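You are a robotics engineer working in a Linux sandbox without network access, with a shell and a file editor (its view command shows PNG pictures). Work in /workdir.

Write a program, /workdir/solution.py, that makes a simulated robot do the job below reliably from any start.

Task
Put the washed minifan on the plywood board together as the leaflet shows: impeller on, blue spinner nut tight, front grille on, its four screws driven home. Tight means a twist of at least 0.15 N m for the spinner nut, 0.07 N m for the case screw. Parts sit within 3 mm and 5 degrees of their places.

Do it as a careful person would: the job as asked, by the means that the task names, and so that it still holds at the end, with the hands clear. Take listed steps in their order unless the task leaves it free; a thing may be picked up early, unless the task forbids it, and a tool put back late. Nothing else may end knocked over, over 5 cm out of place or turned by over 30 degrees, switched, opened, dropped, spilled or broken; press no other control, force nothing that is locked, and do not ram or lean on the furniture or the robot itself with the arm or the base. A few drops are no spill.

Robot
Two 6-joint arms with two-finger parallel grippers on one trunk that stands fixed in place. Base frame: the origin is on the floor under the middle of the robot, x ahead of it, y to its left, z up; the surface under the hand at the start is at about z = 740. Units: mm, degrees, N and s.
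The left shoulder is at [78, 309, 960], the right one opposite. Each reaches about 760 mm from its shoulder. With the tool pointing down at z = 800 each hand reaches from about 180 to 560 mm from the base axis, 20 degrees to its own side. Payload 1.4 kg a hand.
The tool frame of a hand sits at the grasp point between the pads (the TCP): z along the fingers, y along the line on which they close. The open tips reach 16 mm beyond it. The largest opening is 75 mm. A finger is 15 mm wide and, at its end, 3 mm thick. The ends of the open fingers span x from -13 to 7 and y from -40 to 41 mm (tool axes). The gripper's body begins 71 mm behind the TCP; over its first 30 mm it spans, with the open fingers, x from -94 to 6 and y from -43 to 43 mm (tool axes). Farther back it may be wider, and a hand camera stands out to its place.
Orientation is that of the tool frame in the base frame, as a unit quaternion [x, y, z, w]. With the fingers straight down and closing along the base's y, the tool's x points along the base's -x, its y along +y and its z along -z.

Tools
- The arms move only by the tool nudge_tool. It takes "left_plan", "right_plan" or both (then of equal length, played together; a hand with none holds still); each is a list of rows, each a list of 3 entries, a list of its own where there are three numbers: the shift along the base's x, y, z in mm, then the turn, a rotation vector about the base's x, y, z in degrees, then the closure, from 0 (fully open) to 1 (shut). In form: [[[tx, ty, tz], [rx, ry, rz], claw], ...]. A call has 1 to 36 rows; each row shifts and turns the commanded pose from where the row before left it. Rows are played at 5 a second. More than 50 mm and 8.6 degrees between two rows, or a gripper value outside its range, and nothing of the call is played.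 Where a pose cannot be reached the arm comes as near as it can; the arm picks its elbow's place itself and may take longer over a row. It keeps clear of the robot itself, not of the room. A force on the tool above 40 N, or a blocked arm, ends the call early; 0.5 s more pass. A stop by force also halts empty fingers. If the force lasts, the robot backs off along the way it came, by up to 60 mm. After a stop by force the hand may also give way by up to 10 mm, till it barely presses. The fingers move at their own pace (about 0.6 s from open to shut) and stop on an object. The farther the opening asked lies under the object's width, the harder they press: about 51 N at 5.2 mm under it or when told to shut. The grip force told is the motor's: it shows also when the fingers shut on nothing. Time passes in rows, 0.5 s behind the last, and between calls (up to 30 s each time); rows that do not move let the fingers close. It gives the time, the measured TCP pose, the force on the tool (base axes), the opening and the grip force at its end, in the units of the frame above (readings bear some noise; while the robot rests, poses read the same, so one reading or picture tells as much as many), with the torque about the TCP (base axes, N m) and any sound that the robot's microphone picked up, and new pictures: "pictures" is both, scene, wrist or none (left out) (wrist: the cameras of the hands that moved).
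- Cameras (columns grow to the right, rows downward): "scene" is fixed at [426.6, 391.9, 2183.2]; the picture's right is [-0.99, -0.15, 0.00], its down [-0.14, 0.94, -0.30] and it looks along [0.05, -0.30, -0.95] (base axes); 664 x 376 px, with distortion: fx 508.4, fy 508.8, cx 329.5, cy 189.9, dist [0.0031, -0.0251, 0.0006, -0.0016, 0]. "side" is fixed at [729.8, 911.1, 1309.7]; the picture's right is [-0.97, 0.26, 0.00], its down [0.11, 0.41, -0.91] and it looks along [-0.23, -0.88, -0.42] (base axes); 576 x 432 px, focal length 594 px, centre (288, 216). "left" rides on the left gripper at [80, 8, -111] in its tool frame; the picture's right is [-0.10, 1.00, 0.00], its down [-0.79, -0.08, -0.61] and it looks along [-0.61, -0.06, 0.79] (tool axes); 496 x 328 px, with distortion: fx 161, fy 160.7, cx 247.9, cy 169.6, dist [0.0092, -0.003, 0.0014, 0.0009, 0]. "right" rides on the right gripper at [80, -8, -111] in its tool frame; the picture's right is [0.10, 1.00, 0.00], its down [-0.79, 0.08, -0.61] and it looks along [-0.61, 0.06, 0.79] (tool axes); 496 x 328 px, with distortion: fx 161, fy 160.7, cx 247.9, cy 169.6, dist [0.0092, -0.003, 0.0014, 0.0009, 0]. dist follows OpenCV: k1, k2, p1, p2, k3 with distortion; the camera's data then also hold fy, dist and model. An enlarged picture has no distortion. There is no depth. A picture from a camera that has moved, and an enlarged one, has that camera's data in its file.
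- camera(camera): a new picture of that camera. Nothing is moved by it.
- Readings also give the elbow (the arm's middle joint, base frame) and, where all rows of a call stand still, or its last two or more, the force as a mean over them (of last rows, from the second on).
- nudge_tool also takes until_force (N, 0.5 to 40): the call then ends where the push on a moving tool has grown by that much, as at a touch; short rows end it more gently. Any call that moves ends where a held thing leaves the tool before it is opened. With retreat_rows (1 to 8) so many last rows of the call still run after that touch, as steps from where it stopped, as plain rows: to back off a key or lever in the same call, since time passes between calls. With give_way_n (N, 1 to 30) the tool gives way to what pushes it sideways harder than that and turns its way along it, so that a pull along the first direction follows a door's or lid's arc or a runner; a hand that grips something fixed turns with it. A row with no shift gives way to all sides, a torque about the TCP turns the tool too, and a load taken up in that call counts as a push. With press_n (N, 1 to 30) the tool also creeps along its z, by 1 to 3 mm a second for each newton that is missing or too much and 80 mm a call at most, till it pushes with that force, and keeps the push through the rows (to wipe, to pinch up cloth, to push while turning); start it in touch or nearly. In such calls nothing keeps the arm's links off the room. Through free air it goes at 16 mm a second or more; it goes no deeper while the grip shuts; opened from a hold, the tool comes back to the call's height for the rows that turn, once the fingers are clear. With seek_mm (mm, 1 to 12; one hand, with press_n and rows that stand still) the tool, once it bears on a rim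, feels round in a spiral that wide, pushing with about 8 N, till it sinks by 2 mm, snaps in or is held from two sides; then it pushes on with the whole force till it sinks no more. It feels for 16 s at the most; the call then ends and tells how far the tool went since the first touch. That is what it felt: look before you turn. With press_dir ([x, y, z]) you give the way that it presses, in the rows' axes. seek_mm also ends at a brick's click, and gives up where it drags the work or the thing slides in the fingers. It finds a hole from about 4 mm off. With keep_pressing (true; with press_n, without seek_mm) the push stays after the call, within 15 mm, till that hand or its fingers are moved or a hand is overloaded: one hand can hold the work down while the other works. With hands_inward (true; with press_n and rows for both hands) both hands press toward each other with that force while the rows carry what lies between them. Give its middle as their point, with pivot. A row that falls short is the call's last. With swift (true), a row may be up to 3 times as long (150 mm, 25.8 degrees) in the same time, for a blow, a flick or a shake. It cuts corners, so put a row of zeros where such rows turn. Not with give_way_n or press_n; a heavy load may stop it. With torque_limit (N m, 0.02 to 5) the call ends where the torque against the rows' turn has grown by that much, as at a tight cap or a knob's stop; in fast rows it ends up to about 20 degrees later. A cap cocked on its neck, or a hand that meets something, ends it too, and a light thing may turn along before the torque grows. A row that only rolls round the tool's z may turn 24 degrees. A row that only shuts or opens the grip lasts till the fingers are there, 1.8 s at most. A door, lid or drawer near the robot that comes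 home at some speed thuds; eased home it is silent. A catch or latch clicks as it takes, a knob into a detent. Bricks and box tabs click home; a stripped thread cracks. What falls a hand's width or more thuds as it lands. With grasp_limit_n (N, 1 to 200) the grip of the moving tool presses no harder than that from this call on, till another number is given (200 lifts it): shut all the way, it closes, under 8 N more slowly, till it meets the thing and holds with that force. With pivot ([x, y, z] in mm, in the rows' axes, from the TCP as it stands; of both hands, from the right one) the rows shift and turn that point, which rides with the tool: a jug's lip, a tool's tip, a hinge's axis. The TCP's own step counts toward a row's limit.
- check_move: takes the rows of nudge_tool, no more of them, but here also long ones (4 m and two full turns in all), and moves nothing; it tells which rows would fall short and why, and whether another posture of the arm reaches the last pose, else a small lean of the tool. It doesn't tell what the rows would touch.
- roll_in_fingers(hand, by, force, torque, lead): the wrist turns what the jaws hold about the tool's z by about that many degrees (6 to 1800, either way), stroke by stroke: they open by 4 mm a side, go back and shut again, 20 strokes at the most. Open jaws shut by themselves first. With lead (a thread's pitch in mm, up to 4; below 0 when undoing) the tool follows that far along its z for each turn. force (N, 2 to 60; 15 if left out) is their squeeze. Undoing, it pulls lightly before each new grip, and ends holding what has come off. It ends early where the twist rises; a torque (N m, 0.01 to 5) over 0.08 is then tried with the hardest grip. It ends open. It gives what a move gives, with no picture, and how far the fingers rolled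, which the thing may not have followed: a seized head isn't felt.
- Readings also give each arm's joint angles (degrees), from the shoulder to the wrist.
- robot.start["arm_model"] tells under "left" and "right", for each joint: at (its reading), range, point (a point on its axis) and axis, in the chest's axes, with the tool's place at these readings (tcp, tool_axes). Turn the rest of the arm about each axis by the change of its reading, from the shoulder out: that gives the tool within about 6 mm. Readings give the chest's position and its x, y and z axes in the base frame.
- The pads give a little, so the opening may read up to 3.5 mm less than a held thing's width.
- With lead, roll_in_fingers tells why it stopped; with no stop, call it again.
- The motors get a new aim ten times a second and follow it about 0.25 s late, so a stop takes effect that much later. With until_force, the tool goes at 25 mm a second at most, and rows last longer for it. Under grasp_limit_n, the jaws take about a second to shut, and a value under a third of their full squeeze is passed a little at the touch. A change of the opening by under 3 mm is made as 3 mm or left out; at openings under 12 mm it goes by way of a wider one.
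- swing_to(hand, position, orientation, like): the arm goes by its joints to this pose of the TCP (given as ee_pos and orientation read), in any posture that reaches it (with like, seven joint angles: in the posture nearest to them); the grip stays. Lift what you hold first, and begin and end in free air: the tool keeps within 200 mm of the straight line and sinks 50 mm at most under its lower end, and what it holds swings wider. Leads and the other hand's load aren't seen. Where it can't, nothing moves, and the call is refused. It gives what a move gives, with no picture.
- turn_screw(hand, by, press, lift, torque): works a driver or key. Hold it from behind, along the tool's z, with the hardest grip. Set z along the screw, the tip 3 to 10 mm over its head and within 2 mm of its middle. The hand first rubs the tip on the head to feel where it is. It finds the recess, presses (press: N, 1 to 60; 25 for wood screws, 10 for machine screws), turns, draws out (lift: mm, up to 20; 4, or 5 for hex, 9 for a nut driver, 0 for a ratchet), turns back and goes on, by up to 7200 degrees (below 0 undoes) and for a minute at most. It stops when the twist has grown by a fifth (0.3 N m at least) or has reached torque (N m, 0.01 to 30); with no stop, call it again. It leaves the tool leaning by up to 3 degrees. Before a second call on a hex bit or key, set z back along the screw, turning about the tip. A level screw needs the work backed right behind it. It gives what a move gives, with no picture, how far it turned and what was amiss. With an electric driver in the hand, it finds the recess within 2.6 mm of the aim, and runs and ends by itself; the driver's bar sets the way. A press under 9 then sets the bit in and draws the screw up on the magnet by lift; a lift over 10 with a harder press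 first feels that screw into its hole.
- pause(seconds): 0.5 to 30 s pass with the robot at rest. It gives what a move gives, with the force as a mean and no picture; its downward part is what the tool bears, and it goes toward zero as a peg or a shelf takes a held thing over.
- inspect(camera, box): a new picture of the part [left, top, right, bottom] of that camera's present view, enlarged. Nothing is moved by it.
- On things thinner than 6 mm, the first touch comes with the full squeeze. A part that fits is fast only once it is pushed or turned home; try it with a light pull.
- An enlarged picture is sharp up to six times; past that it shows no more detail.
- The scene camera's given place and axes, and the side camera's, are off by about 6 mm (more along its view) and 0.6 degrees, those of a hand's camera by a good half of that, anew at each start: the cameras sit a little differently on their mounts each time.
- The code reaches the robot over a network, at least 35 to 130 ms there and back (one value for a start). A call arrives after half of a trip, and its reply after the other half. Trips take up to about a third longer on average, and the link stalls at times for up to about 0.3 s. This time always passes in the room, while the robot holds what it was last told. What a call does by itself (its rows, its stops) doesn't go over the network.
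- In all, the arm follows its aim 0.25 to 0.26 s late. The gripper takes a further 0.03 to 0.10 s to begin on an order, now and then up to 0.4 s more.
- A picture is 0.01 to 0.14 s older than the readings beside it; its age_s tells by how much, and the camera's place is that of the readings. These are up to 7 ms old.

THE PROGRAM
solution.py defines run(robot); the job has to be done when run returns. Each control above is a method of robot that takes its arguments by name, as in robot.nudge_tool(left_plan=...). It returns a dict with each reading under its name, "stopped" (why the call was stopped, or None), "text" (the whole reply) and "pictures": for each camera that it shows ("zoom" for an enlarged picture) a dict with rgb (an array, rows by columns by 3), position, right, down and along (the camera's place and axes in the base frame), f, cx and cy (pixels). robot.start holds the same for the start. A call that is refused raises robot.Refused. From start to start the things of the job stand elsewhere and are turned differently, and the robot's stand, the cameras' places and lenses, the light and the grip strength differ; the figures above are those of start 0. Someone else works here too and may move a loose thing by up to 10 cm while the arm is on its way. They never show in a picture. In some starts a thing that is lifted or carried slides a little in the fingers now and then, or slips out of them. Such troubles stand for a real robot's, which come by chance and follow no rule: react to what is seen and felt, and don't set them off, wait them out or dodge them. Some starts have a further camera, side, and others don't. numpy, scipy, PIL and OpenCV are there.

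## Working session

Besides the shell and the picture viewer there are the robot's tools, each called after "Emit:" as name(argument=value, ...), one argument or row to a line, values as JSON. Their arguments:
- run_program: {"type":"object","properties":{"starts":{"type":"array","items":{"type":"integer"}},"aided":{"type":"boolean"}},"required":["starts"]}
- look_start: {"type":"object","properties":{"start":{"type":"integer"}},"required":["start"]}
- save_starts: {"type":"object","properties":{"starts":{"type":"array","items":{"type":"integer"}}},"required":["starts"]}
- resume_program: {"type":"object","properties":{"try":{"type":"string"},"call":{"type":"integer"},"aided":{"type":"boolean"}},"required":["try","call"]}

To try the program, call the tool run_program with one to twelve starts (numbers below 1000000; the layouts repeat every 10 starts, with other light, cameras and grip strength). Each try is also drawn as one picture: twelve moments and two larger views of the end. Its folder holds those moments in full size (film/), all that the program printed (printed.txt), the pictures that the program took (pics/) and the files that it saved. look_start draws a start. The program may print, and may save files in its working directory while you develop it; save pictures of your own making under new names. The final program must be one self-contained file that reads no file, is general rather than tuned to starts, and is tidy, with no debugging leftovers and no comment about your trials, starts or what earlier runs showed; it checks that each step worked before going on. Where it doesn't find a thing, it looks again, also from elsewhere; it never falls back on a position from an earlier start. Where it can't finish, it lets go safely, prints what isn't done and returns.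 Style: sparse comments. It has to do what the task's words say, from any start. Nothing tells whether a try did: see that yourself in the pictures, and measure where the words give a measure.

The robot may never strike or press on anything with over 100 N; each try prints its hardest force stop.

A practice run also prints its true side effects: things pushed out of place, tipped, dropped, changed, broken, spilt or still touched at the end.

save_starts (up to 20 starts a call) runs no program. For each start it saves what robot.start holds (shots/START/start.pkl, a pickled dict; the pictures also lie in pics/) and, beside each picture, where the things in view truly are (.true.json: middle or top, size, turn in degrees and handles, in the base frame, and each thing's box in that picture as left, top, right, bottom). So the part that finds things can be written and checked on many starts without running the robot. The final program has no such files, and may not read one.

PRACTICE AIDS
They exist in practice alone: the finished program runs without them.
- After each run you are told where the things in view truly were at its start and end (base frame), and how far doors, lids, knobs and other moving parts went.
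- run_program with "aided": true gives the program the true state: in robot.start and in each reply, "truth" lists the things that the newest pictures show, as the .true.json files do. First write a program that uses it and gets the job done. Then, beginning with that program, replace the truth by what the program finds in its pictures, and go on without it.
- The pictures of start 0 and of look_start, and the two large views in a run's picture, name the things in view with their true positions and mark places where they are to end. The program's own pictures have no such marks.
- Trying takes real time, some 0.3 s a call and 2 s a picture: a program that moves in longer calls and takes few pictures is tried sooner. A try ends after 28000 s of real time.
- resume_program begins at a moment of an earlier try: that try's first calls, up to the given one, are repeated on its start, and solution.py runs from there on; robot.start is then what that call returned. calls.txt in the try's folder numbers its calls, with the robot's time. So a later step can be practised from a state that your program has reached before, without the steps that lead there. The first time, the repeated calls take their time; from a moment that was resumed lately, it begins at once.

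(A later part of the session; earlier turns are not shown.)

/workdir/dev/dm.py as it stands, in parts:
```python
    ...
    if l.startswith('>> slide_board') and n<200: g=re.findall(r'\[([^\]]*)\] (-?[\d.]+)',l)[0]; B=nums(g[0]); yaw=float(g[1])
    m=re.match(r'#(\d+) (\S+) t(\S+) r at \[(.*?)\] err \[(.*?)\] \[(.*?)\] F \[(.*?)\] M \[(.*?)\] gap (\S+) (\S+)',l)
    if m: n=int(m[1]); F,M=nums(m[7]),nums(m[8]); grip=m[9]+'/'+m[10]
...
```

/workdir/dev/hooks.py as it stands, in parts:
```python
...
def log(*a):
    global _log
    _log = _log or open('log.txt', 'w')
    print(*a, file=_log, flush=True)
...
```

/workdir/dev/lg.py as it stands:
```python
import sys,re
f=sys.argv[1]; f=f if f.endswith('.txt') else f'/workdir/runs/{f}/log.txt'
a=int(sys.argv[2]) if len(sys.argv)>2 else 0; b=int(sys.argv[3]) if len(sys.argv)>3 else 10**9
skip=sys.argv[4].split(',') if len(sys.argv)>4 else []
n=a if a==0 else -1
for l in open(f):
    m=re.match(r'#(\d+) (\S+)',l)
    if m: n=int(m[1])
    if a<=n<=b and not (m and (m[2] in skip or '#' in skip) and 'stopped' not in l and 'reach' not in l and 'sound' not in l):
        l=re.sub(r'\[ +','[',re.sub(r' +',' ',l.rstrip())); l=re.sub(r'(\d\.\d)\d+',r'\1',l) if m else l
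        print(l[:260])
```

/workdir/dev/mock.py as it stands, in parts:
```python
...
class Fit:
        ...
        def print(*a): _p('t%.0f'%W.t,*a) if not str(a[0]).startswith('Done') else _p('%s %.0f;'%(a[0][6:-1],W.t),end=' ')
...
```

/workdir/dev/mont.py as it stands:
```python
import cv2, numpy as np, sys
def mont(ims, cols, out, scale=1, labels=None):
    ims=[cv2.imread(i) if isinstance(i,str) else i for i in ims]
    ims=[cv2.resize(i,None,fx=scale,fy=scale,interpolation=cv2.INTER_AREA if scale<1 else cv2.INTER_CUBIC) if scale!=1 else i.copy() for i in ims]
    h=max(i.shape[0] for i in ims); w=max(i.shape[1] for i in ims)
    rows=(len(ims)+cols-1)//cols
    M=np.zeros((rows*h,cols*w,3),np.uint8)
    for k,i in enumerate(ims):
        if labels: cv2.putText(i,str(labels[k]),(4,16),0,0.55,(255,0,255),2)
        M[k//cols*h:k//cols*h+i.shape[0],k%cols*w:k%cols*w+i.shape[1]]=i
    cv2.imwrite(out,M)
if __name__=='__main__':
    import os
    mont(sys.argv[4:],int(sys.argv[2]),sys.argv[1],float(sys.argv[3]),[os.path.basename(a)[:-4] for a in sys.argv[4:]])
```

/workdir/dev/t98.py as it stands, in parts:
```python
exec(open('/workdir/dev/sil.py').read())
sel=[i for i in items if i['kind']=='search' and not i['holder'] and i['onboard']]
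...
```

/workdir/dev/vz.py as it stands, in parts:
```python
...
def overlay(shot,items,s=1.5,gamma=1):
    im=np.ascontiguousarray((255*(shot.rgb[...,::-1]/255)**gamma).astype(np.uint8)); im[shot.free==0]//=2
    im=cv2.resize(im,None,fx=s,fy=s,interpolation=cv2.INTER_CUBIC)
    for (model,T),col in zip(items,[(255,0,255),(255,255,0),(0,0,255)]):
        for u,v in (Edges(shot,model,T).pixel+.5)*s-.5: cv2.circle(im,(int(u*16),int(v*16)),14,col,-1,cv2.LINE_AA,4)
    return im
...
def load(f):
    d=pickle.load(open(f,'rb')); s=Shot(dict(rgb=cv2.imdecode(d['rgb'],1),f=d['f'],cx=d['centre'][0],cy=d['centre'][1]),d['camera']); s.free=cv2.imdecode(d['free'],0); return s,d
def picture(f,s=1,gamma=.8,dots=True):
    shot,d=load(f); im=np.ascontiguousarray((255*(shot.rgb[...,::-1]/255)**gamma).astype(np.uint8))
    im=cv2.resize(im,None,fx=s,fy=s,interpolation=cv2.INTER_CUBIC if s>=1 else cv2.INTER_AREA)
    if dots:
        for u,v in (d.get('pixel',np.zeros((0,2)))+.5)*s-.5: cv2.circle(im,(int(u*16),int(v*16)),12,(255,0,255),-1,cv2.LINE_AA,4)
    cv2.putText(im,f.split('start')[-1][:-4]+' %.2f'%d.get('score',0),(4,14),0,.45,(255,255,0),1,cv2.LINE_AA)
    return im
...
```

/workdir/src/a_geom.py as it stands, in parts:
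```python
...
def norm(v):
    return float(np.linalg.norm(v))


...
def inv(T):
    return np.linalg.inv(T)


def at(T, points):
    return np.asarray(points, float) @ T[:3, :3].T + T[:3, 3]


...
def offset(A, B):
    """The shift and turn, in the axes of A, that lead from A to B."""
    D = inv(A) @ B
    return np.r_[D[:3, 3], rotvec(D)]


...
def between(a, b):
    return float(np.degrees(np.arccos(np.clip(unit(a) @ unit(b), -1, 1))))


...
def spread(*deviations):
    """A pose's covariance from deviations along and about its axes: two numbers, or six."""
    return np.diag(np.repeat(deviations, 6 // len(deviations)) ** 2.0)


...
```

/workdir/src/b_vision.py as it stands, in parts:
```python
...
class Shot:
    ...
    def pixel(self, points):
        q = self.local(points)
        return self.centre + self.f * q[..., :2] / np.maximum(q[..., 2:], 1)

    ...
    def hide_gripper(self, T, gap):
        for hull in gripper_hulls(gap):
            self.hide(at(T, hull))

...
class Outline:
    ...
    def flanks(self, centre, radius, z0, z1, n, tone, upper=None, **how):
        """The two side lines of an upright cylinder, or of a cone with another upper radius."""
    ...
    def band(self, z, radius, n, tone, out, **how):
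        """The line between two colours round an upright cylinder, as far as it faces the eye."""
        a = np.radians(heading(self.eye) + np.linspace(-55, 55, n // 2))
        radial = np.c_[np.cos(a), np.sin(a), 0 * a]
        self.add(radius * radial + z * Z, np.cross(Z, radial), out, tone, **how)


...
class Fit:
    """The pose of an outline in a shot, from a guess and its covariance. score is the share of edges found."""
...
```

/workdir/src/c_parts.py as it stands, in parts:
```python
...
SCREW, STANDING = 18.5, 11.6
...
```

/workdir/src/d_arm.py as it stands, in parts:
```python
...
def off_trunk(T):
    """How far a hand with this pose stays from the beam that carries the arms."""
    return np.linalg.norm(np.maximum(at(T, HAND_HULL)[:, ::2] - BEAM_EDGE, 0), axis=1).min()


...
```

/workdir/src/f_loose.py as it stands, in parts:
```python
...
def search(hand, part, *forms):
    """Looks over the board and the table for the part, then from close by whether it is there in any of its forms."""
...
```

View /workdir/v/a.png

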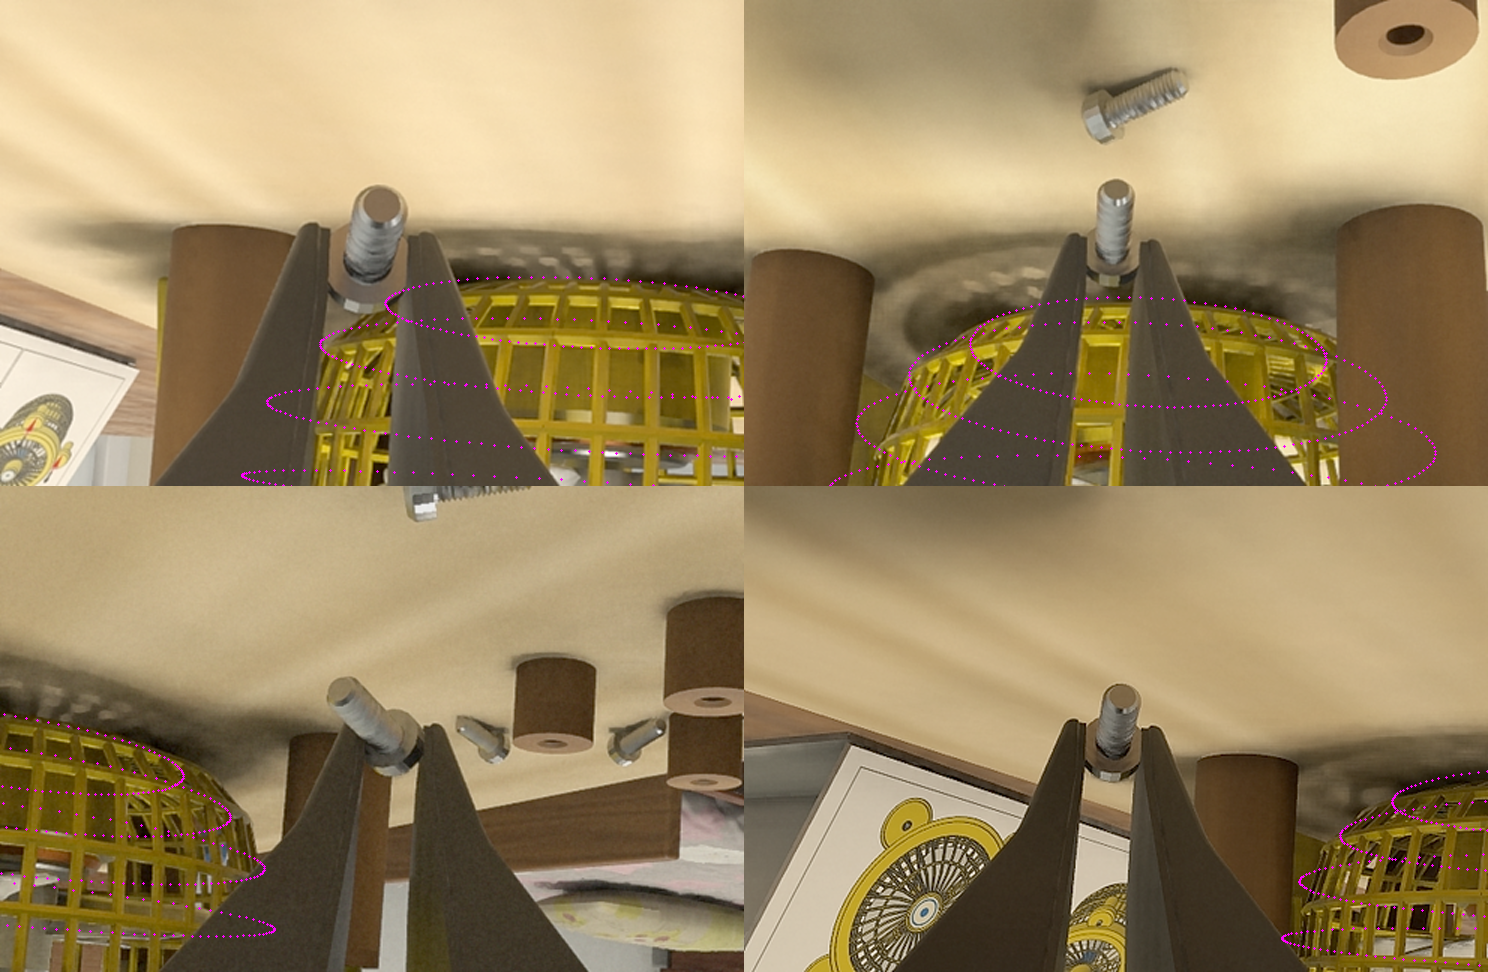

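```bash
cd /workdir; python3 dev/lg.py 040_start72 836 858 | grep "^#" | cut -c1-200; python3 dev/lg.py 040_start71 915 945 | grep "^#" | cut -c1-200; python3 - <<'E'
exec(open('/workdir/dev/vz.py').read())
import re
fs=[]
for run,n0 in (('72',845),('71',925)):
    n=0;got=[]
    for l in open('runs/040_start%s/log.txt'%run):
        m=re.match(r'#(\d+)',l)
        if m: n=int(m[1])
        m=re.match(r'\s+(f\d+_(screw_over_ear|grille))',l)
        if m and n>=n0: got.append('runs/040_start%s/%s.pkl'%(run,m[1]))
    for f in got[:4]:
        s,d=load(f); m=d['meta']; print(f,m['side'],m['joints'],at(inv(m['board'])@m['hand'],[0,0,0]),at(inv(m['board'])@m['hand'],[101,0,-119]),off_trunk(m['hand']))
    fs+=got[:4]
mont([picture(f,.8,dots=False) for f in fs],4,'v/a.png')
E
```

```text
#836 lower t961.7 r at [250.3 -16.9 -69.7 ] err [-1.1 -2.2 2.6] [-0.4 0.1 -0.2] F [-4.1 -0.1 5. ] M [0.0, 0.0, -0.0] gap 21.2 0.4
#837 settle t962.6 r at [249.5 -17.0 -70.0] err [-1.4 -1.4 2.3] [-0.7 -0.0 0.1] F [-0.5 -0.7 5.4] M [0.0, 0.1, 0.0] gap 21.2 0.3
#838 settle t963.4 r at [249.7 -16.3 -70.6] err [-0.6 -1.4 1.7] [-0.6 0.2 -0.0] F [-3.7 1.1 8.5] M [0.0, 0.1, 0.0] gap 21.2 0.3
#839 settle t964.2 r at [249.6 -16.0 -70.1] err [-0.4 -1.3 0.5] [-0.6 0.2 -0.0] F [-3.5 0.3 4.7] M [-0.0, 0.0, 0.0] gap 21.2 0.4
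#841 take t965.5 r at [249.7 -16.5 -70.1] err [-0.8 -1.5 0.5] [-0.7 0.2 -0.4] F [-2.9 0. 6.6] M [0.0, 0.0, -0.0] gap 7.7 59.2
#842 take t967.3 r at [247.5 -14.6 -52.6] err [1.5 2.4 -7.6] [1.2 -0.0 0.2] F [-0.9 -0.7 -1. ] M [0.0, -0.0, 0.0] gap 7.7 58.9
#844 travel t974.4 r at [-67.8 -85.1 48.9] err [1.6 -0.3 3.9 ] [0.0 -0.0 0.0] F [0. 0.3 0.2] M [-0.0, -0.0, 0.0] gap 7.7 58.6
#845 hover t975.9 r at [-68. -86.3 37.1] err [0.5 -0.3 2.6] [0.0 0.0 0.0] F [0.3 -0.2 1.8] M [-0.0, -0.0, 0.0] gap 7.7 59.3
#848 travel t979.3 l at [-255.7 -19.6 195.0] err [1.2 0.9 2.9] [0.0 0.3 0.2] F [0.7 0. 1.2] M [-0.0, 0.0, 0.0] gap 74.9 0.2
#852 set_in t983.0 r at [-73.2 -79.6 33.0] err [5.6 6.1 13.5] [2.3 -2.1 0.0] F [-1.8 -1.1 5.8] M [-0.0, 0.0, 0.0] gap 7.7 59.4
#854 feel_in t988.1 r at [-72.7 -78.7 33.3] err [6.6 5.8 13.3] [2.5 -2.2 -0.0] F [0. 0.3 3.5] M [-0.0, -0.0, 0.0] gap 7.7 59.4
#855 hover t989.6 r at [-68.0 -85.7 36.1] err [0.6 -0.1 0.2 ] [0. 0.2 -0.0] F [1.7 0.8 0.9] M [-0.0, 0.0, -0.0] gap 7.7 59.0
#858 hover t991.7 r at [-68.9 -85.1 36.7] err [-0.5 -0.3 0.0] [0.3 -0.0 0.0] F [1.2 0.6 -0.3] M [-0.0, -0.0, -0.0] gap 7.7 58.7
#915 settle t1001.8 r at [248.6 -20.4 -68.5 ] err [1.2 -0.5 0.1] [-0.3 -0.3 0.3] F [2.1 3.4 9.1] M [0.1, 0.0, -0.0] gap 19.4 0.1
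#916 settle t1002.6 r at [248.6 -20.4 -68.5 ] err [1.2 -0.5 -0.1] [-0.3 -0.3 0.3] F [3. 2.8 8.1] M [0.1, 0.0, -0.0] gap 19.4 0.1
#918 take t1003.8 r at [251.2 -22.1 -68.5] err [-1.7 -1.1 0.0] [0.0 0.5 -0.1] F [-1.3 1.5 5.4] M [0.0, -0.0, 0.0] gap 7.7 57.0
#919 take t1005.6 r at [251.7 -23.5 -48.3] err [-1.3 0.5 -4.7] [0.2 0.1 -0.3 ] F [-0.5 -0.5 -1.1] M [0.0, -0.0, -0.0] gap 7.7 57.1
#921 travel t1011.3 r at [85.5 75.7 45.0] err [-0.3 0.1 0.6] [-0.0 0.1 0.0] F [0.7 0.1 1.2] M [-0.0, 0.0, -0.0] gap 7.7 57.2
#922 hover t1012.7 r at [85.4 75.8 35.1] err [-0.1 0.1 1.3] [0.2 0.1 0.1] F [-0.2 0.7 1.3] M [-0.0, 0.0, 0.0] gap 7.7 56.7
#925 travel t1018.2 l at [-101.1 -26.8 188.1] err [-1.5 0.0 -0.5] [0. 0.3 0.1] F [-1.8 0.8 -0.1] M [0.0, -0.0, 0.0] gap 75.1 0.0
#929 hover t1020.4 r at [89.7 75.2 34.9] err [-0.4 0.2 0.1] [0.0 -0.1 0.0] F [0.2 1. 0.7] M [-0.0, 0.0, -0.0] gap 7.7 56.3
#932 set_in t1023.5 r at [80.9 80.0 32.6 ] err [9.8 3.2 13.3] [0.7 -3.7 0.6] F [-0.1 -0.3 5.8] M [0.0, 0.0, -0.0] gap 7.7 57.1
#934 feel_in t1028.1 r at [80.4 80.6 32.7] err [10.5 3.1 13.0] [0.7 -3.8 0.7] F [-1. 0.7 4.1] M [0.0, -0.0, 0.0] gap 7.7 56.9
#935 hover t1029.5 r at [88.1 74.9 35.3] err [0.4 1.5 0.4] [0.0 -0.1 0.1] F [1.9 0.1 0.8] M [-0.0, 0.0, 0.0] gap 7.7 56.9
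#938 travel t1031.3 l at [-103.0 -24.7 188.7] err [1.2 -0.0 0.0] [-0.2 -0.1 0.2] F [-1.6 0.4 -0.6] M [-0.0, -0.0, 0.0] gap 75.1 0.1
#942 travel t1033.7 l at [-58.7 -69.2 212.7] err [0.2 0.5 -0.6] [0.1 0.0 -0.5] F [1.4 -1.2 1.1] M [-0.0, 0.0, -0.0] gap 75.1 0.0
runs/040_start72/f263_grille.pkl right [ 47.33  19.74 130.41 -33.21  -2.72   2.29] [-68.   -86.3   37.18] [  19.89 -210.17    1.23] 141.70930885071874
runs/040_start72/f264_grille.pkl left [ -4.18  -2.51 100.53  46.4  -17.52  22.18] [-255.76  -19.67  195.03] [-357.59 -134.9   221.72] 228.99495591530402
runs/040_start72/f265_screw_over_ear.pkl left [ -4.18  -2.51 100.53  46.4  -17.52  22.18] [-255.46  -19.23  194.86] [-357.34 -134.39  221.7 ] 229.26312045632724
runs/040_start72/f267_screw_over_ear.pkl right [ 47.33  19.74 130.41 -33.21  -2.72   2.29] [-68.   -86.3   37.18] [  19.89 -210.17    1.23] 141.70930885071874
runs/040_start71/f306_grille.pkl left [-27.17  38.1   50.93  45.56  -9.69  11.07] [-101.15  -26.84  188.17] [ -93.83 -182.18  201.54] 335.87111381194353
runs/040_start71/f307_screw_over_ear.pkl left [-27.17  38.1   50.93  45.56  -9.69  11.07] [-101.15  -26.84  188.17] [ -93.83 -182.18  201.54] 335.87111381194353
runs/040_start71/f309_screw_over_ear.pkl right [  3.7   24.29 122.48 -17.81  38.3  -20.09] [85.42 75.89 35.15] [237.14  75.75  -1.5 ] 255.9032265827255
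runs/040_start71/f311_screw_over_ear.pkl left [-27.17  38.1   50.93  45.56  -9.69  11.07] [-101.15  -26.84  188.17] [ -93.83 -182.18  201.54] 335.87111381194353
```

View /workdir/v/a.png

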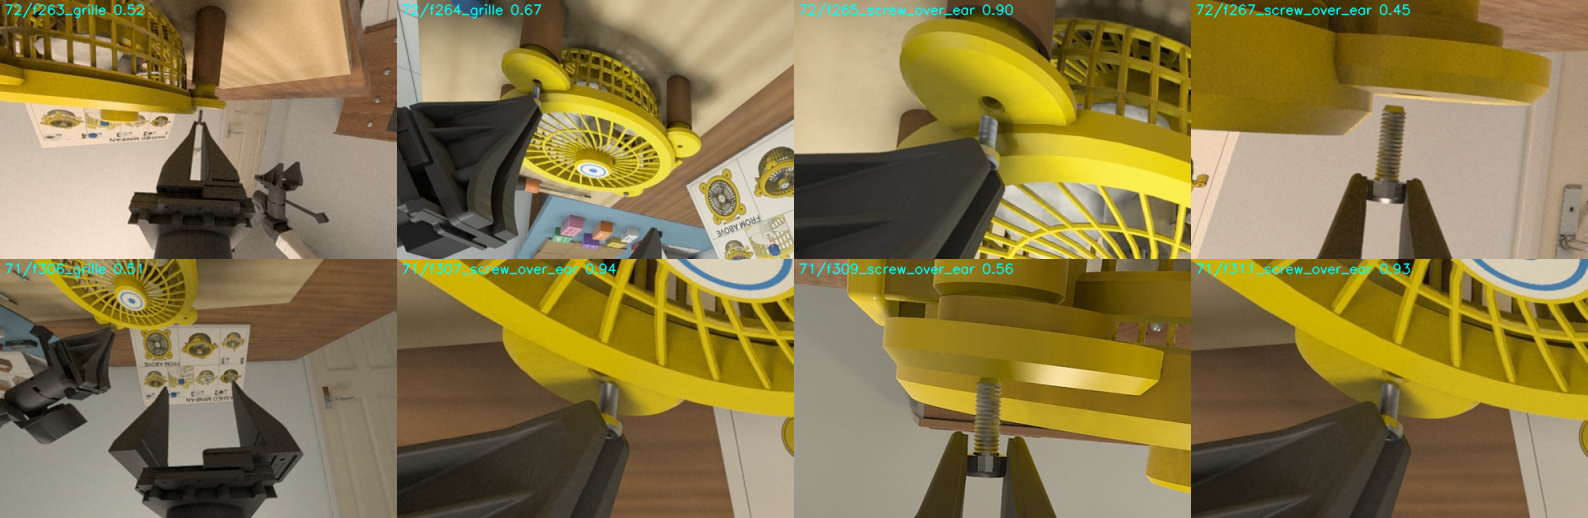

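```bash
cd /workdir; cat > dev/t100.py <<'E'
exec(open('/workdir/dev/sil.py').read())
import collections
own=[]
for f in sorted(glob.glob('runs/03[3-9]_*/f*_screw_over_ear.pkl')+glob.glob('runs/040_*/f*_screw_over_ear.pkl')):
    d=pickle.load(open(f,'rb')); m=d['meta']
    if m and m['side']=='right': own.append((f,between(m['hand'][:3,2],-Z),d['score']))
pickle.dump(own,open('/tmp/own.pkl','wb'))
for lo,hi in ((0,30),(30,40),(40,55),(55,90)):
    s=np.array([o[2] for o in own if lo<=o[1]<hi]); print(lo,hi,len(s),(s>.6).mean() if len(s) else 0)
def screw_from_side(o):
    o.flanks(0*Z,2.4,1.5,SCREW-7,14,"light",signed=False)
    o.band(0,1.8,16,"light",-Z,signed=False,weight=1.5)
    o.band(SCREW-4.6,4.4,8,"light",-Z,signed=False)
    o.band(SCREW,3.5,8,"light",Z,signed=False)
ims=[]
for f,lean,sc in own:
    if lean<55: continue
    shot,d=load(f); fit=Fit(shot,screw_from_side,d['guess'],d['doubt'],9)
    n=int(f.split('/f')[-1][:3]); e=pickle.load(open(f.split('/f')[0]+'/f%03d_ear.pkl'%(n+1),'rb'))
    im=overlay(shot,[(screw_from_side,fit.pose),(ear,e['pose'])],1)[:,110:390]; im=np.ascontiguousarray(cv2.resize(im,None,fx=.7,fy=.7,interpolation=cv2.INTER_AREA))
    cv2.putText(im,'%s %.2f>%.2f e%.2f'%(f[14:21],sc,fit.score,e['score']),(2,12),0,.38,(0,0,255),1); ims.append(im)
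mont(ims,8,'v/a.png')
E
python3 dev/t100.py
```

```text
0 30 346 0.9797687861271677
30 40 146 0.910958904109589
40 55 42 0.8571428571428571
55 90 23 0.043478260869565216
```

View /workdir/v/a.png

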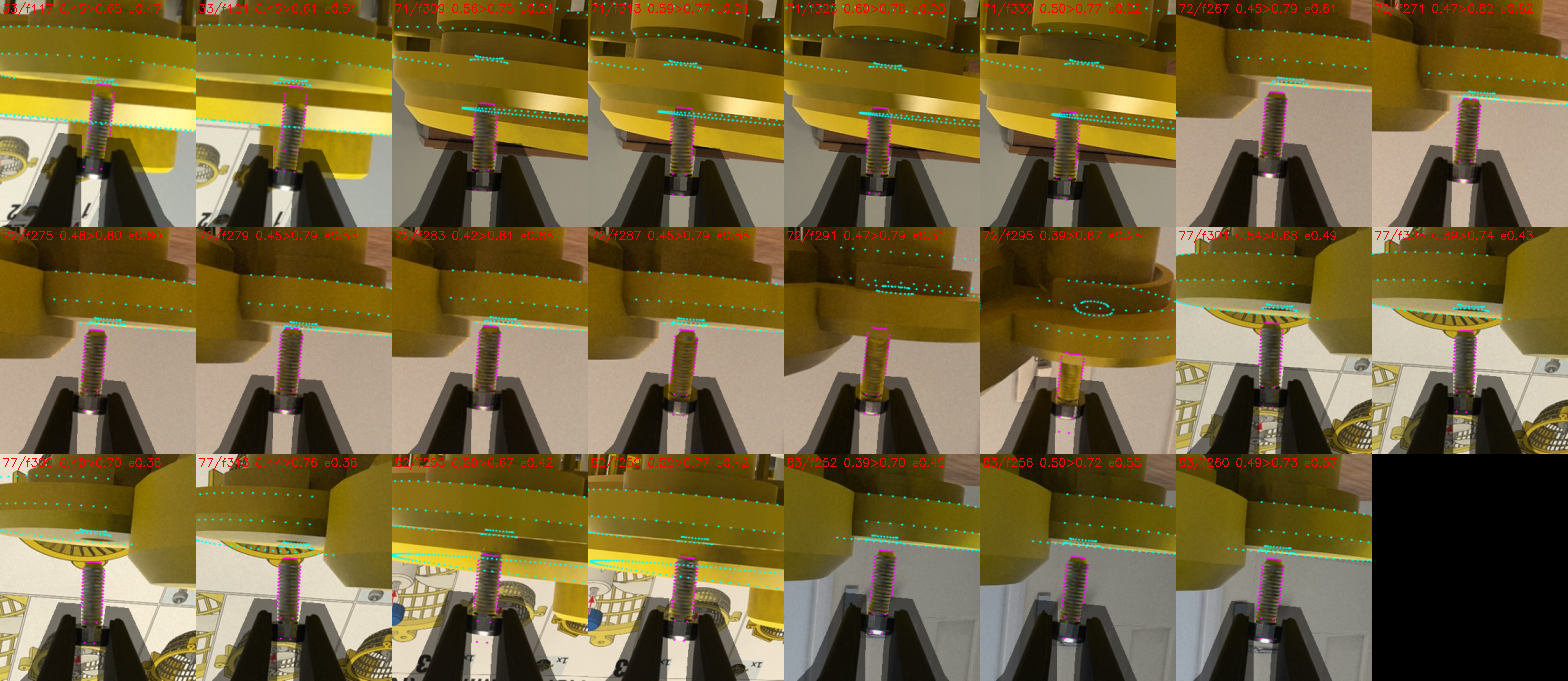

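```bash
cd /workdir; python3 - <<'E'
import re,numpy as np
for l in open('runs/040_start71/log.txt'):
    m=re.match(r'#(\d+) (\S+) t\S+ (.) at \[(.*?)\] err \[(.*?)\] \[(.*?)\] F \[(.*?)\]',l)
    if m:
        n=int(m[1]); e=np.array(m[5].split(),float); F=np.array(m[7].split(),float)
        if n>320 and n<925 and (np.linalg.norm(e)>9 or np.linalg.norm(F)>14 or 'sound' in l): print(re.sub(r'(\d\.\d)\d+',r'\1',re.sub(' +',' ',l))[:190].strip())
    elif re.match(r'\s+f\d+_grille',l) and 320<n<925: print(n,l[:40].strip())
E
```

```text
324 f090_grille score 0.87 n 362 off [-0
328 f091_grille score 0.84 n 369 off [ 0
#361 lower t444.4 r at [ 221.8 -124.6 -52.3] err [-0.1 0.8 3.6] [ 0.6 0.2 -0.1] F [-3.2 -6.3 17.4] M [0.0, 0.0, 0.0] gap 20.2 0.2
#598 lower t688.6 r at [222.9 -75.9 -52.5] err [-0.6 -0.1 3.3] [0.0 0.4 0.0] F [-7.1 -4.8 22.6] M [0.0, 0.0, 0.0] gap 20.0 0.2
#693 travel t783.5 r at [253.1 -53.8 154.0] err [-12.9 -6.4 -7.5] [-2.4 2.4 1.8] F [-1.5 0.7 -1.2] M [0.0, -0.0, -0.0] gap 75.1 0.0
#843 travel t927.2 r at [256.3 -55.8 154.4 ] err [-16.5 -7.5 -7.1] [-2.9 2.5 1.7] F [ 0.2 0.3 -0.7] M [0.0, 0.0, 0.0] gap 74.5 0.1
#883 settle t967.1 r at [164.2 -37.5 -70.2 ] err [1.3 0.1 2.3] [ 0.3 -0.1 -0.2] F [ 0.9 -5.5 13.3] M [-0.1, 0.1, 0.0] gap 20.7 0.1
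922 f305_grille score 0.26 n 284 off [ 0
```

```bash
cd /workdir; python3 - <<'E'
exec(open('/workdir/dev/vz.py').read())
fs=sorted(glob.glob('runs/040_start71/g*.pkl')); ims=[]
for f in fs:
    s,d=load(f); B=d['meta']['board']; c=s.pixel(at(B,(76,-76,0)))
    if int(f.split('/g')[1][:3])>150 and (abs(c-(248,164))<(230,160)).all():
        im=overlay(s,[(grille,B)],.8); cv2.putText(im,f[-12:],(2,14),0,.5,(0,0,255),1); ims.append(im)
print(len(ims)); mont(ims[:12],4,'v/a.png')
E
python3 dev/lg.py 040_start71 715 900 | grep "^>> \(take\|lay\|DROP\)\|^#... \(travel\|take\|release\)\|^ g" | cut -c1-58 | paste - - - | cut -c1-190
```

```text
20
#718 travel t800.3 r at [147.9 -50.0 -35.8 ] err [-0.2 0.5	#720 take t801.7 r at [147.8 -49.6 -49.9] err [0.1 0.3 0.1	#725 take t806.5 r at [147.1 -50.0 -69.0] err [0.2 1.2 1.0
#726 take t808.3 r at [145.9 -50.2 -45.1] err [0.6 0.8 -1.	>> take t808 screw True 7.7 [-8.98 0.08 24.67]	#727 travel t812.5 r at [211.8 21.1 -32.4] err [-0.8 -0.9 
#734 release t818.2 r at [210.0 22.3 -70.7] err [0.3 0.1 1	#735 release t819.2 r at [211.0 19.0 -70.3] err [-2.7 1.6 	#736 release t821.2 r at [210.8 19.3 -27.2] err [0.3 -0.0 
>> lay t821 screw	#738 travel t825.2 r at [238.2 -48.6 163.9] err [0.8 0.9 1	#741 travel t827.5 r at [213.8 10.0 73.4] err [-0.2 -0.9 0
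#744 travel t834.2 r at [211.2 23.0 -36.3] err [-1.1 0.9 -	#746 take t835.6 r at [211.3 22.1 -52.0] err [-0.2 0.9 0.0	#756 take t843.5 r at [211.7 19.1 -70.5] err [-1.8 1.2 0.3
#757 take t845.5 r at [212.0 21.1 -48.6 ] err [1.1 -1.6 -3	>> take t846 screw True 7.6 [15.15 -0. 22.25]	>> DROPPED screw [121.88 46.81 49.32] [(array([122.61, -12
#763 travel t854.2 l at [-239.8 -492.8 170.8] err [-0.2 0.	#764 release t855.0 r at [132.9 49.8 65.7] err [-0.0 -0.1 	#765 release t856.0 r at [132.6 48.8 64.6] err [-0.5 0.8 -
#766 release t857.8 r at [132.0 48.1 108.5] err [0.0 0.7 -	>> lay t858 screw	#769 travel t861.7 r at [239.1 -47.6 164. ] err [0.9 -0.3 
#772 travel t864.2 r at [147.5 -143.4 161.8] err [-1.4 0.9	#775 travel t866.4 r at [169.9 -81.3 73.6] err [0.5 -1.5 0	#778 travel t868.9 r at [127.4 -133.8 73.9] err [-0.9 0.5 
#788 travel t873.7 r at [116.5 -123.8 -34. ] err [1.0 -0.3	#790 take t875.1 r at [117.3 -124.3 -48.2] err [0.1 -0.5 0	#797 take t881.5 r at [117.6 -126.3 -68.0] err [-1.5 0.6 0
#798 take t883.3 r at [116.4 -127.5 -45.7] err [0.0 1.6 -2	>> take t883 screw True 7.9 [18.15 0.03 9.71]	#799 travel t886.8 r at [257.0 -16.7 -32.8] err [-0.2 -0.8
#806 release t892.5 r at [256.3 -16.9 -69.8] err [-0.0 -0.	#807 release t893.5 r at [254.7 -15.0 -69.8] err [2.4 -0.1	#808 release t895.5 r at [254.6 -15.3 -25.1] err [-0.1 0.1
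>> lay t896 screw	#810 travel t899.4 r at [238.3 -48.8 162.7] err [0.6 0.9 0	#813 travel t901.7 r at [238.3 -138.0 63.4] err [-0.6 0.3 
#816 travel t904.8 r at [147.3 -140.4 160.4] err [0.6 -0.7	#819 travel t907.1 r at [172.0 -86.3 73.4] err [-1.2 0.4 0	#828 travel t912.0 r at [155.6 -71.9 -34.8] err [0.3 1.5 0
#830 take t913.4 r at [156.3 -71.0 -49.5] err [0.5 0.4 0.9	#840 take t922.4 r at [156.7 -70.2 -69.3] err [0.9 -0.3 -0	#841 take t923.4 r at [151.7 -72.7 -68.9] err [2.5 4.9 0.1
>> take t923 screw False 20.0 None	#843 travel t927.2 r at [256.3 -55.8 154.4 ] err [-16.5 -7	#847 travel t930.5 r at [167.0 -87.3 72.8 ] err [0.6 0.3 -
#855 travel t936.5 r at [158.7 -83.9 -33.9] err [-0.7 -1.0	#857 take t937.9 r at [158.5 -83.6 -49.2] err [-0.3 -1.1 -	#866 take t946.5 r at [158.2 -85.6 -68.7] err [0. 0. 0.] [
#867 take t947.5 r at [153.1 -83.8 -68.1] err [4.8 2.3 0.2	>> take t948 screw False 20.0 None	#869 travel t952.5 r at [244.2 -49.1 160.9] err [-3.6 -2.8
#872 travel t954.8 r at [167.5 -51.4 75.3] err [-0.5 0.1 2	#875 travel t960.5 r at [164.8 -35.7 -36.5] err [0.7 -1.4 	#877 take t961.9 r at [166.4 -34.7 -53.0] err [0.7 -1.8 -0
#886 take t969.0 r at [164.2 -39.3 -69.7] err [0.1 1.3 0.4	#887 take t970.8 r at [164.5 -39.4 -47.2 ] err [-0.4 -0.2 	>> take t971 screw True 7.7 [15.14 -0.06 22.23]
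>> DROPPED screw [122.41 -21.51 45.3 ] [(array([116.45, -2	#893 travel t978.5 l at [-239.8 -492.8 170.8] err [-0.2 0.	#894 release t979.3 r at [132.8 -14.4 61.1] err [-0.0 -0. 
#895 release t980.4 r at [132.6 -13.7 60.6] err [0.5 -0.3 	#896 release t982.2 r at [132.8 -13.6 104.8] err [0.0 -0.2	>> lay t982 screw
#899 travel t986.5 r at [238.0 -47.8 163.7] err [1.5 0.6 1		
```

View /workdir/v/a.png

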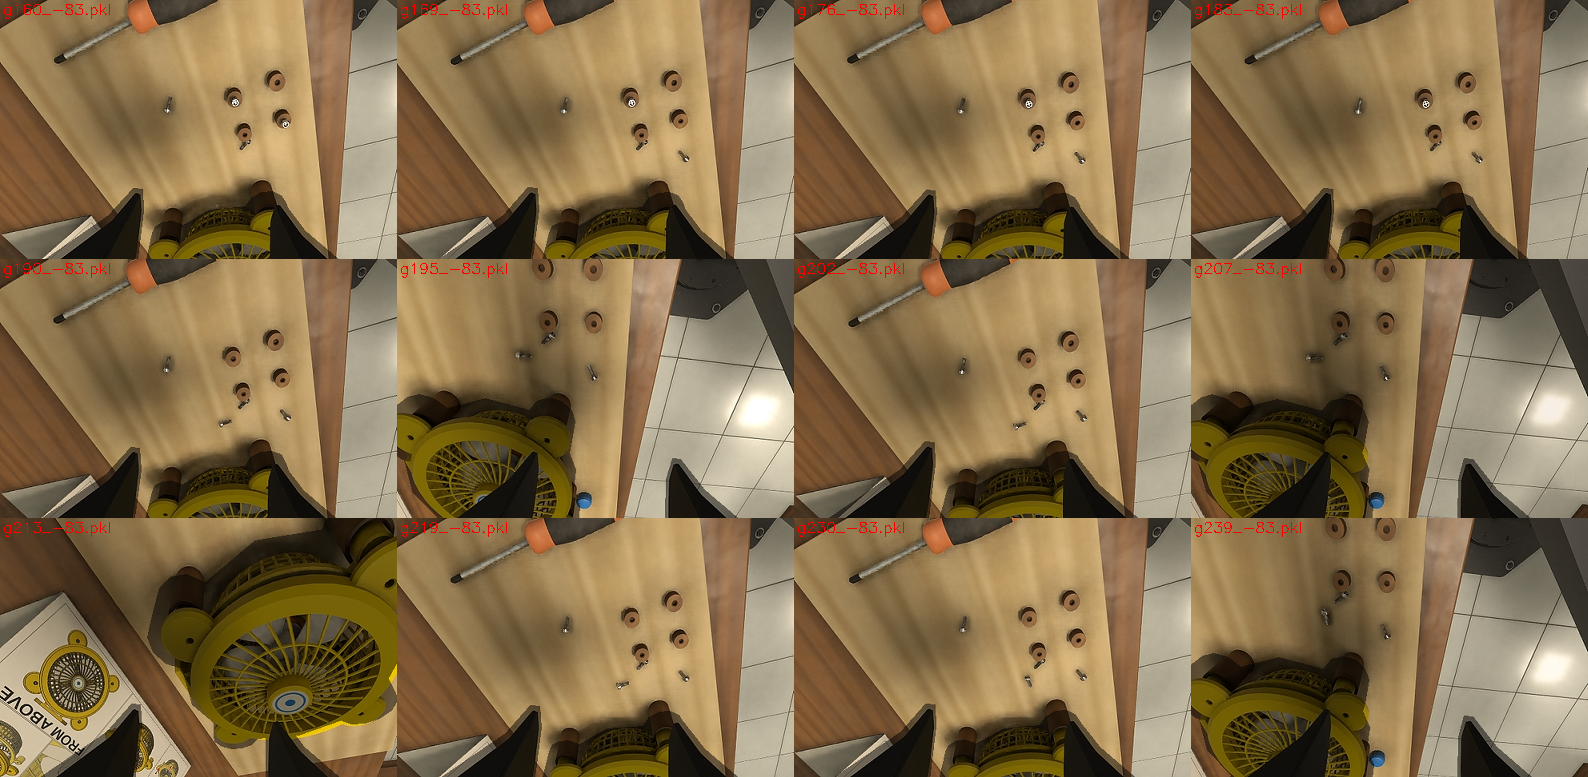

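```bash
cd /workdir; python3 - <<'E'
exec(open('/workdir/dev/vz.py').read())
fs=sorted(glob.glob('runs/040_start71/g*.pkl')); ims=[]
for f in fs:
    s,d=load(f); B=d['meta']['board']; s.free[:]=1; s.hide_gripper(d['meta']['hand'],75)
    if int(f.split('/g')[1][:3])>185:
        fit=Fit(s,grille,B,spread(4,1.5),9); print(f[-12:],'%.2f'%fit.score,fit.count,offset(B,fit.pose))
for n in (200,228,244,245,280,281,287,288):
    for f in glob.glob('runs/040_start71/f%d_*'%n):
        m=load(f)[1]['meta']; T=inv(m['board'])@m['hand']; print(n,m['joints'],T[:3,3],at(T,(-105,0,-58)),at(T,(101,0,-119)))
E
```

```text
g190_-83.pkl 0.90 87 [ 2.49  2.21 -0.72 -0.08 -0.16 -0.08]
g195_-83.pkl 0.90 207 [-0.51 -0.99  0.57 -0.12 -0.1   0.27]
g202_-83.pkl 0.48 67 [-5.58 -3.43  2.2   0.33 -0.04  0.28]
g207_-83.pkl 0.47 198 [-8.23 -1.08  2.53  0.12  0.89 -0.54]
g208_-83.pkl 0.63 48 [-5.1   1.51  4.43 -0.48 -2.19  0.34]
g213_-83.pkl 0.87 319 [-9.48 -0.83  5.44 -1.73 -1.89 -3.83]
g219_-83.pkl 0.47 74 [-5.51 -3.77  0.52  0.11  0.33  1.95]
g230_-83.pkl 0.83 61 [-8.35 -0.88  4.33 -1.82 -1.76 -0.78]
g239_-83.pkl 0.45 200 [-8.34 -1.17  2.57 -0.08  1.33 -0.24]
g248_-83.pkl 0.49 70 [-6.82 -4.75 -0.42  0.02  0.37  1.66]
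g256_-83.pkl 0.84 62 [-9.68 -1.78  3.75 -1.76 -1.66 -0.55]
g257_-83.pkl 0.47 195 [-8.77 -0.6   3.15  0.5   0.89 -0.81]
g270_-83.pkl 0.44 70 [-6.92 -4.05  0.6  -0.14  0.28  1.12]
g275_-83.pkl 0.46 199 [-9.06 -1.26  2.35  0.04  1.4  -0.04]
g282_-83.pkl 0.46 74 [-6.37 -3.47 -0.77 -0.    0.35  1.82]
g289_-83.pkl 0.49 72 [-5.8  -3.47 -0.5   0.09  0.27  1.72]
g297_-83.pkl 0.43 69 [-6.65 -4.93  0.8   0.11  0.09  1.24]
200 [ 40.88  30.19 114.73  33.01 -43.44  82.74] [138.24 -57.3  -37.87] [136.89 -23.96  77.34] [ 142.28 -212.8   -24.96]
228 [ 34.16  20.64 134.16  -4.21 -30.28  40.27] [140.07 -36.62 -36.66] [123.44  -7.7   78.57] [ 218.43 -170.99  -23.75]
244 [ 20.87  18.37 132.04   3.86  19.14 -25.56] [147.95 -50.02 -35.8 ] [ 95.41 -56.93  71.82] [297.59 -30.58   4.09]
245 [ 20.69  24.86 133.69  -4.2   19.37 -25.86] [148.54 -49.49 -69.13] [ 96.12 -56.48  38.54] [298.16 -29.55 -29.38]
280 [ 37.16  19.88 127.48  17.87 -28.28  56.44] [155.67 -71.97 -34.86] [135.56 -22.56  72.57] [ 211.21 -212.14    5.53]
281 [ 37.14  25.85 130.12   8.18 -28.84  56.24] [155.02 -69.97 -69.23] [136.6  -21.92  39.13] [ 211.02 -210.69  -31.48]
287 [ 28.05  26.9  112.31  46.58  20.9  -92.12] [158.75 -83.96 -33.91] [ 140.19 -160.76   56.35] [191.94  47.37  43.63]
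288 [ 28.21  32.33 113.6   40.29  21.51 -92.47] [156.59 -86.14 -68.89] [ 138.52 -162.02   22.24] [188.55  46.37   7.14]
```

```bash
cd /workdir; cat > dev/t101.py <<'E'
exec(open('/workdir/dev/sil.py').read())
import re
ims=[]
for run,ns in (('73',(685,710,750,775,966)),('78',(712,752,772)),('77',(750,)),('71',(841,867)),('70',(524,))):
    for n in ns:
        c=[i for i in items if '040_start'+run in i['f'] and i['n']<n and i['kind']=='down']
        it=c[-1]; shot,d=load(it['f']); T=inv(d['meta']['board'])@d['meta']['hand']
        l=[l for l in open('runs/040_start%s/log.txt'%run) if re.match('#(%d|%d) take'%(n-1,n-2),l)]
        im=picture(it['f'],.8); cv2.putText(im,'#%d lean %d z%.0f %s'%(it['n'],np.degrees(np.arcsin(-T[2,0])),at(T,(0,0,16))[2],[re.search(r'gap (\S+)',x)[1] for x in l]),(4,30),0,.45,(255,255,0),1); ims.append(im)
mont(ims,4,'v/a.png')
E
python3 dev/t101.py
```

```text
(no output)
```

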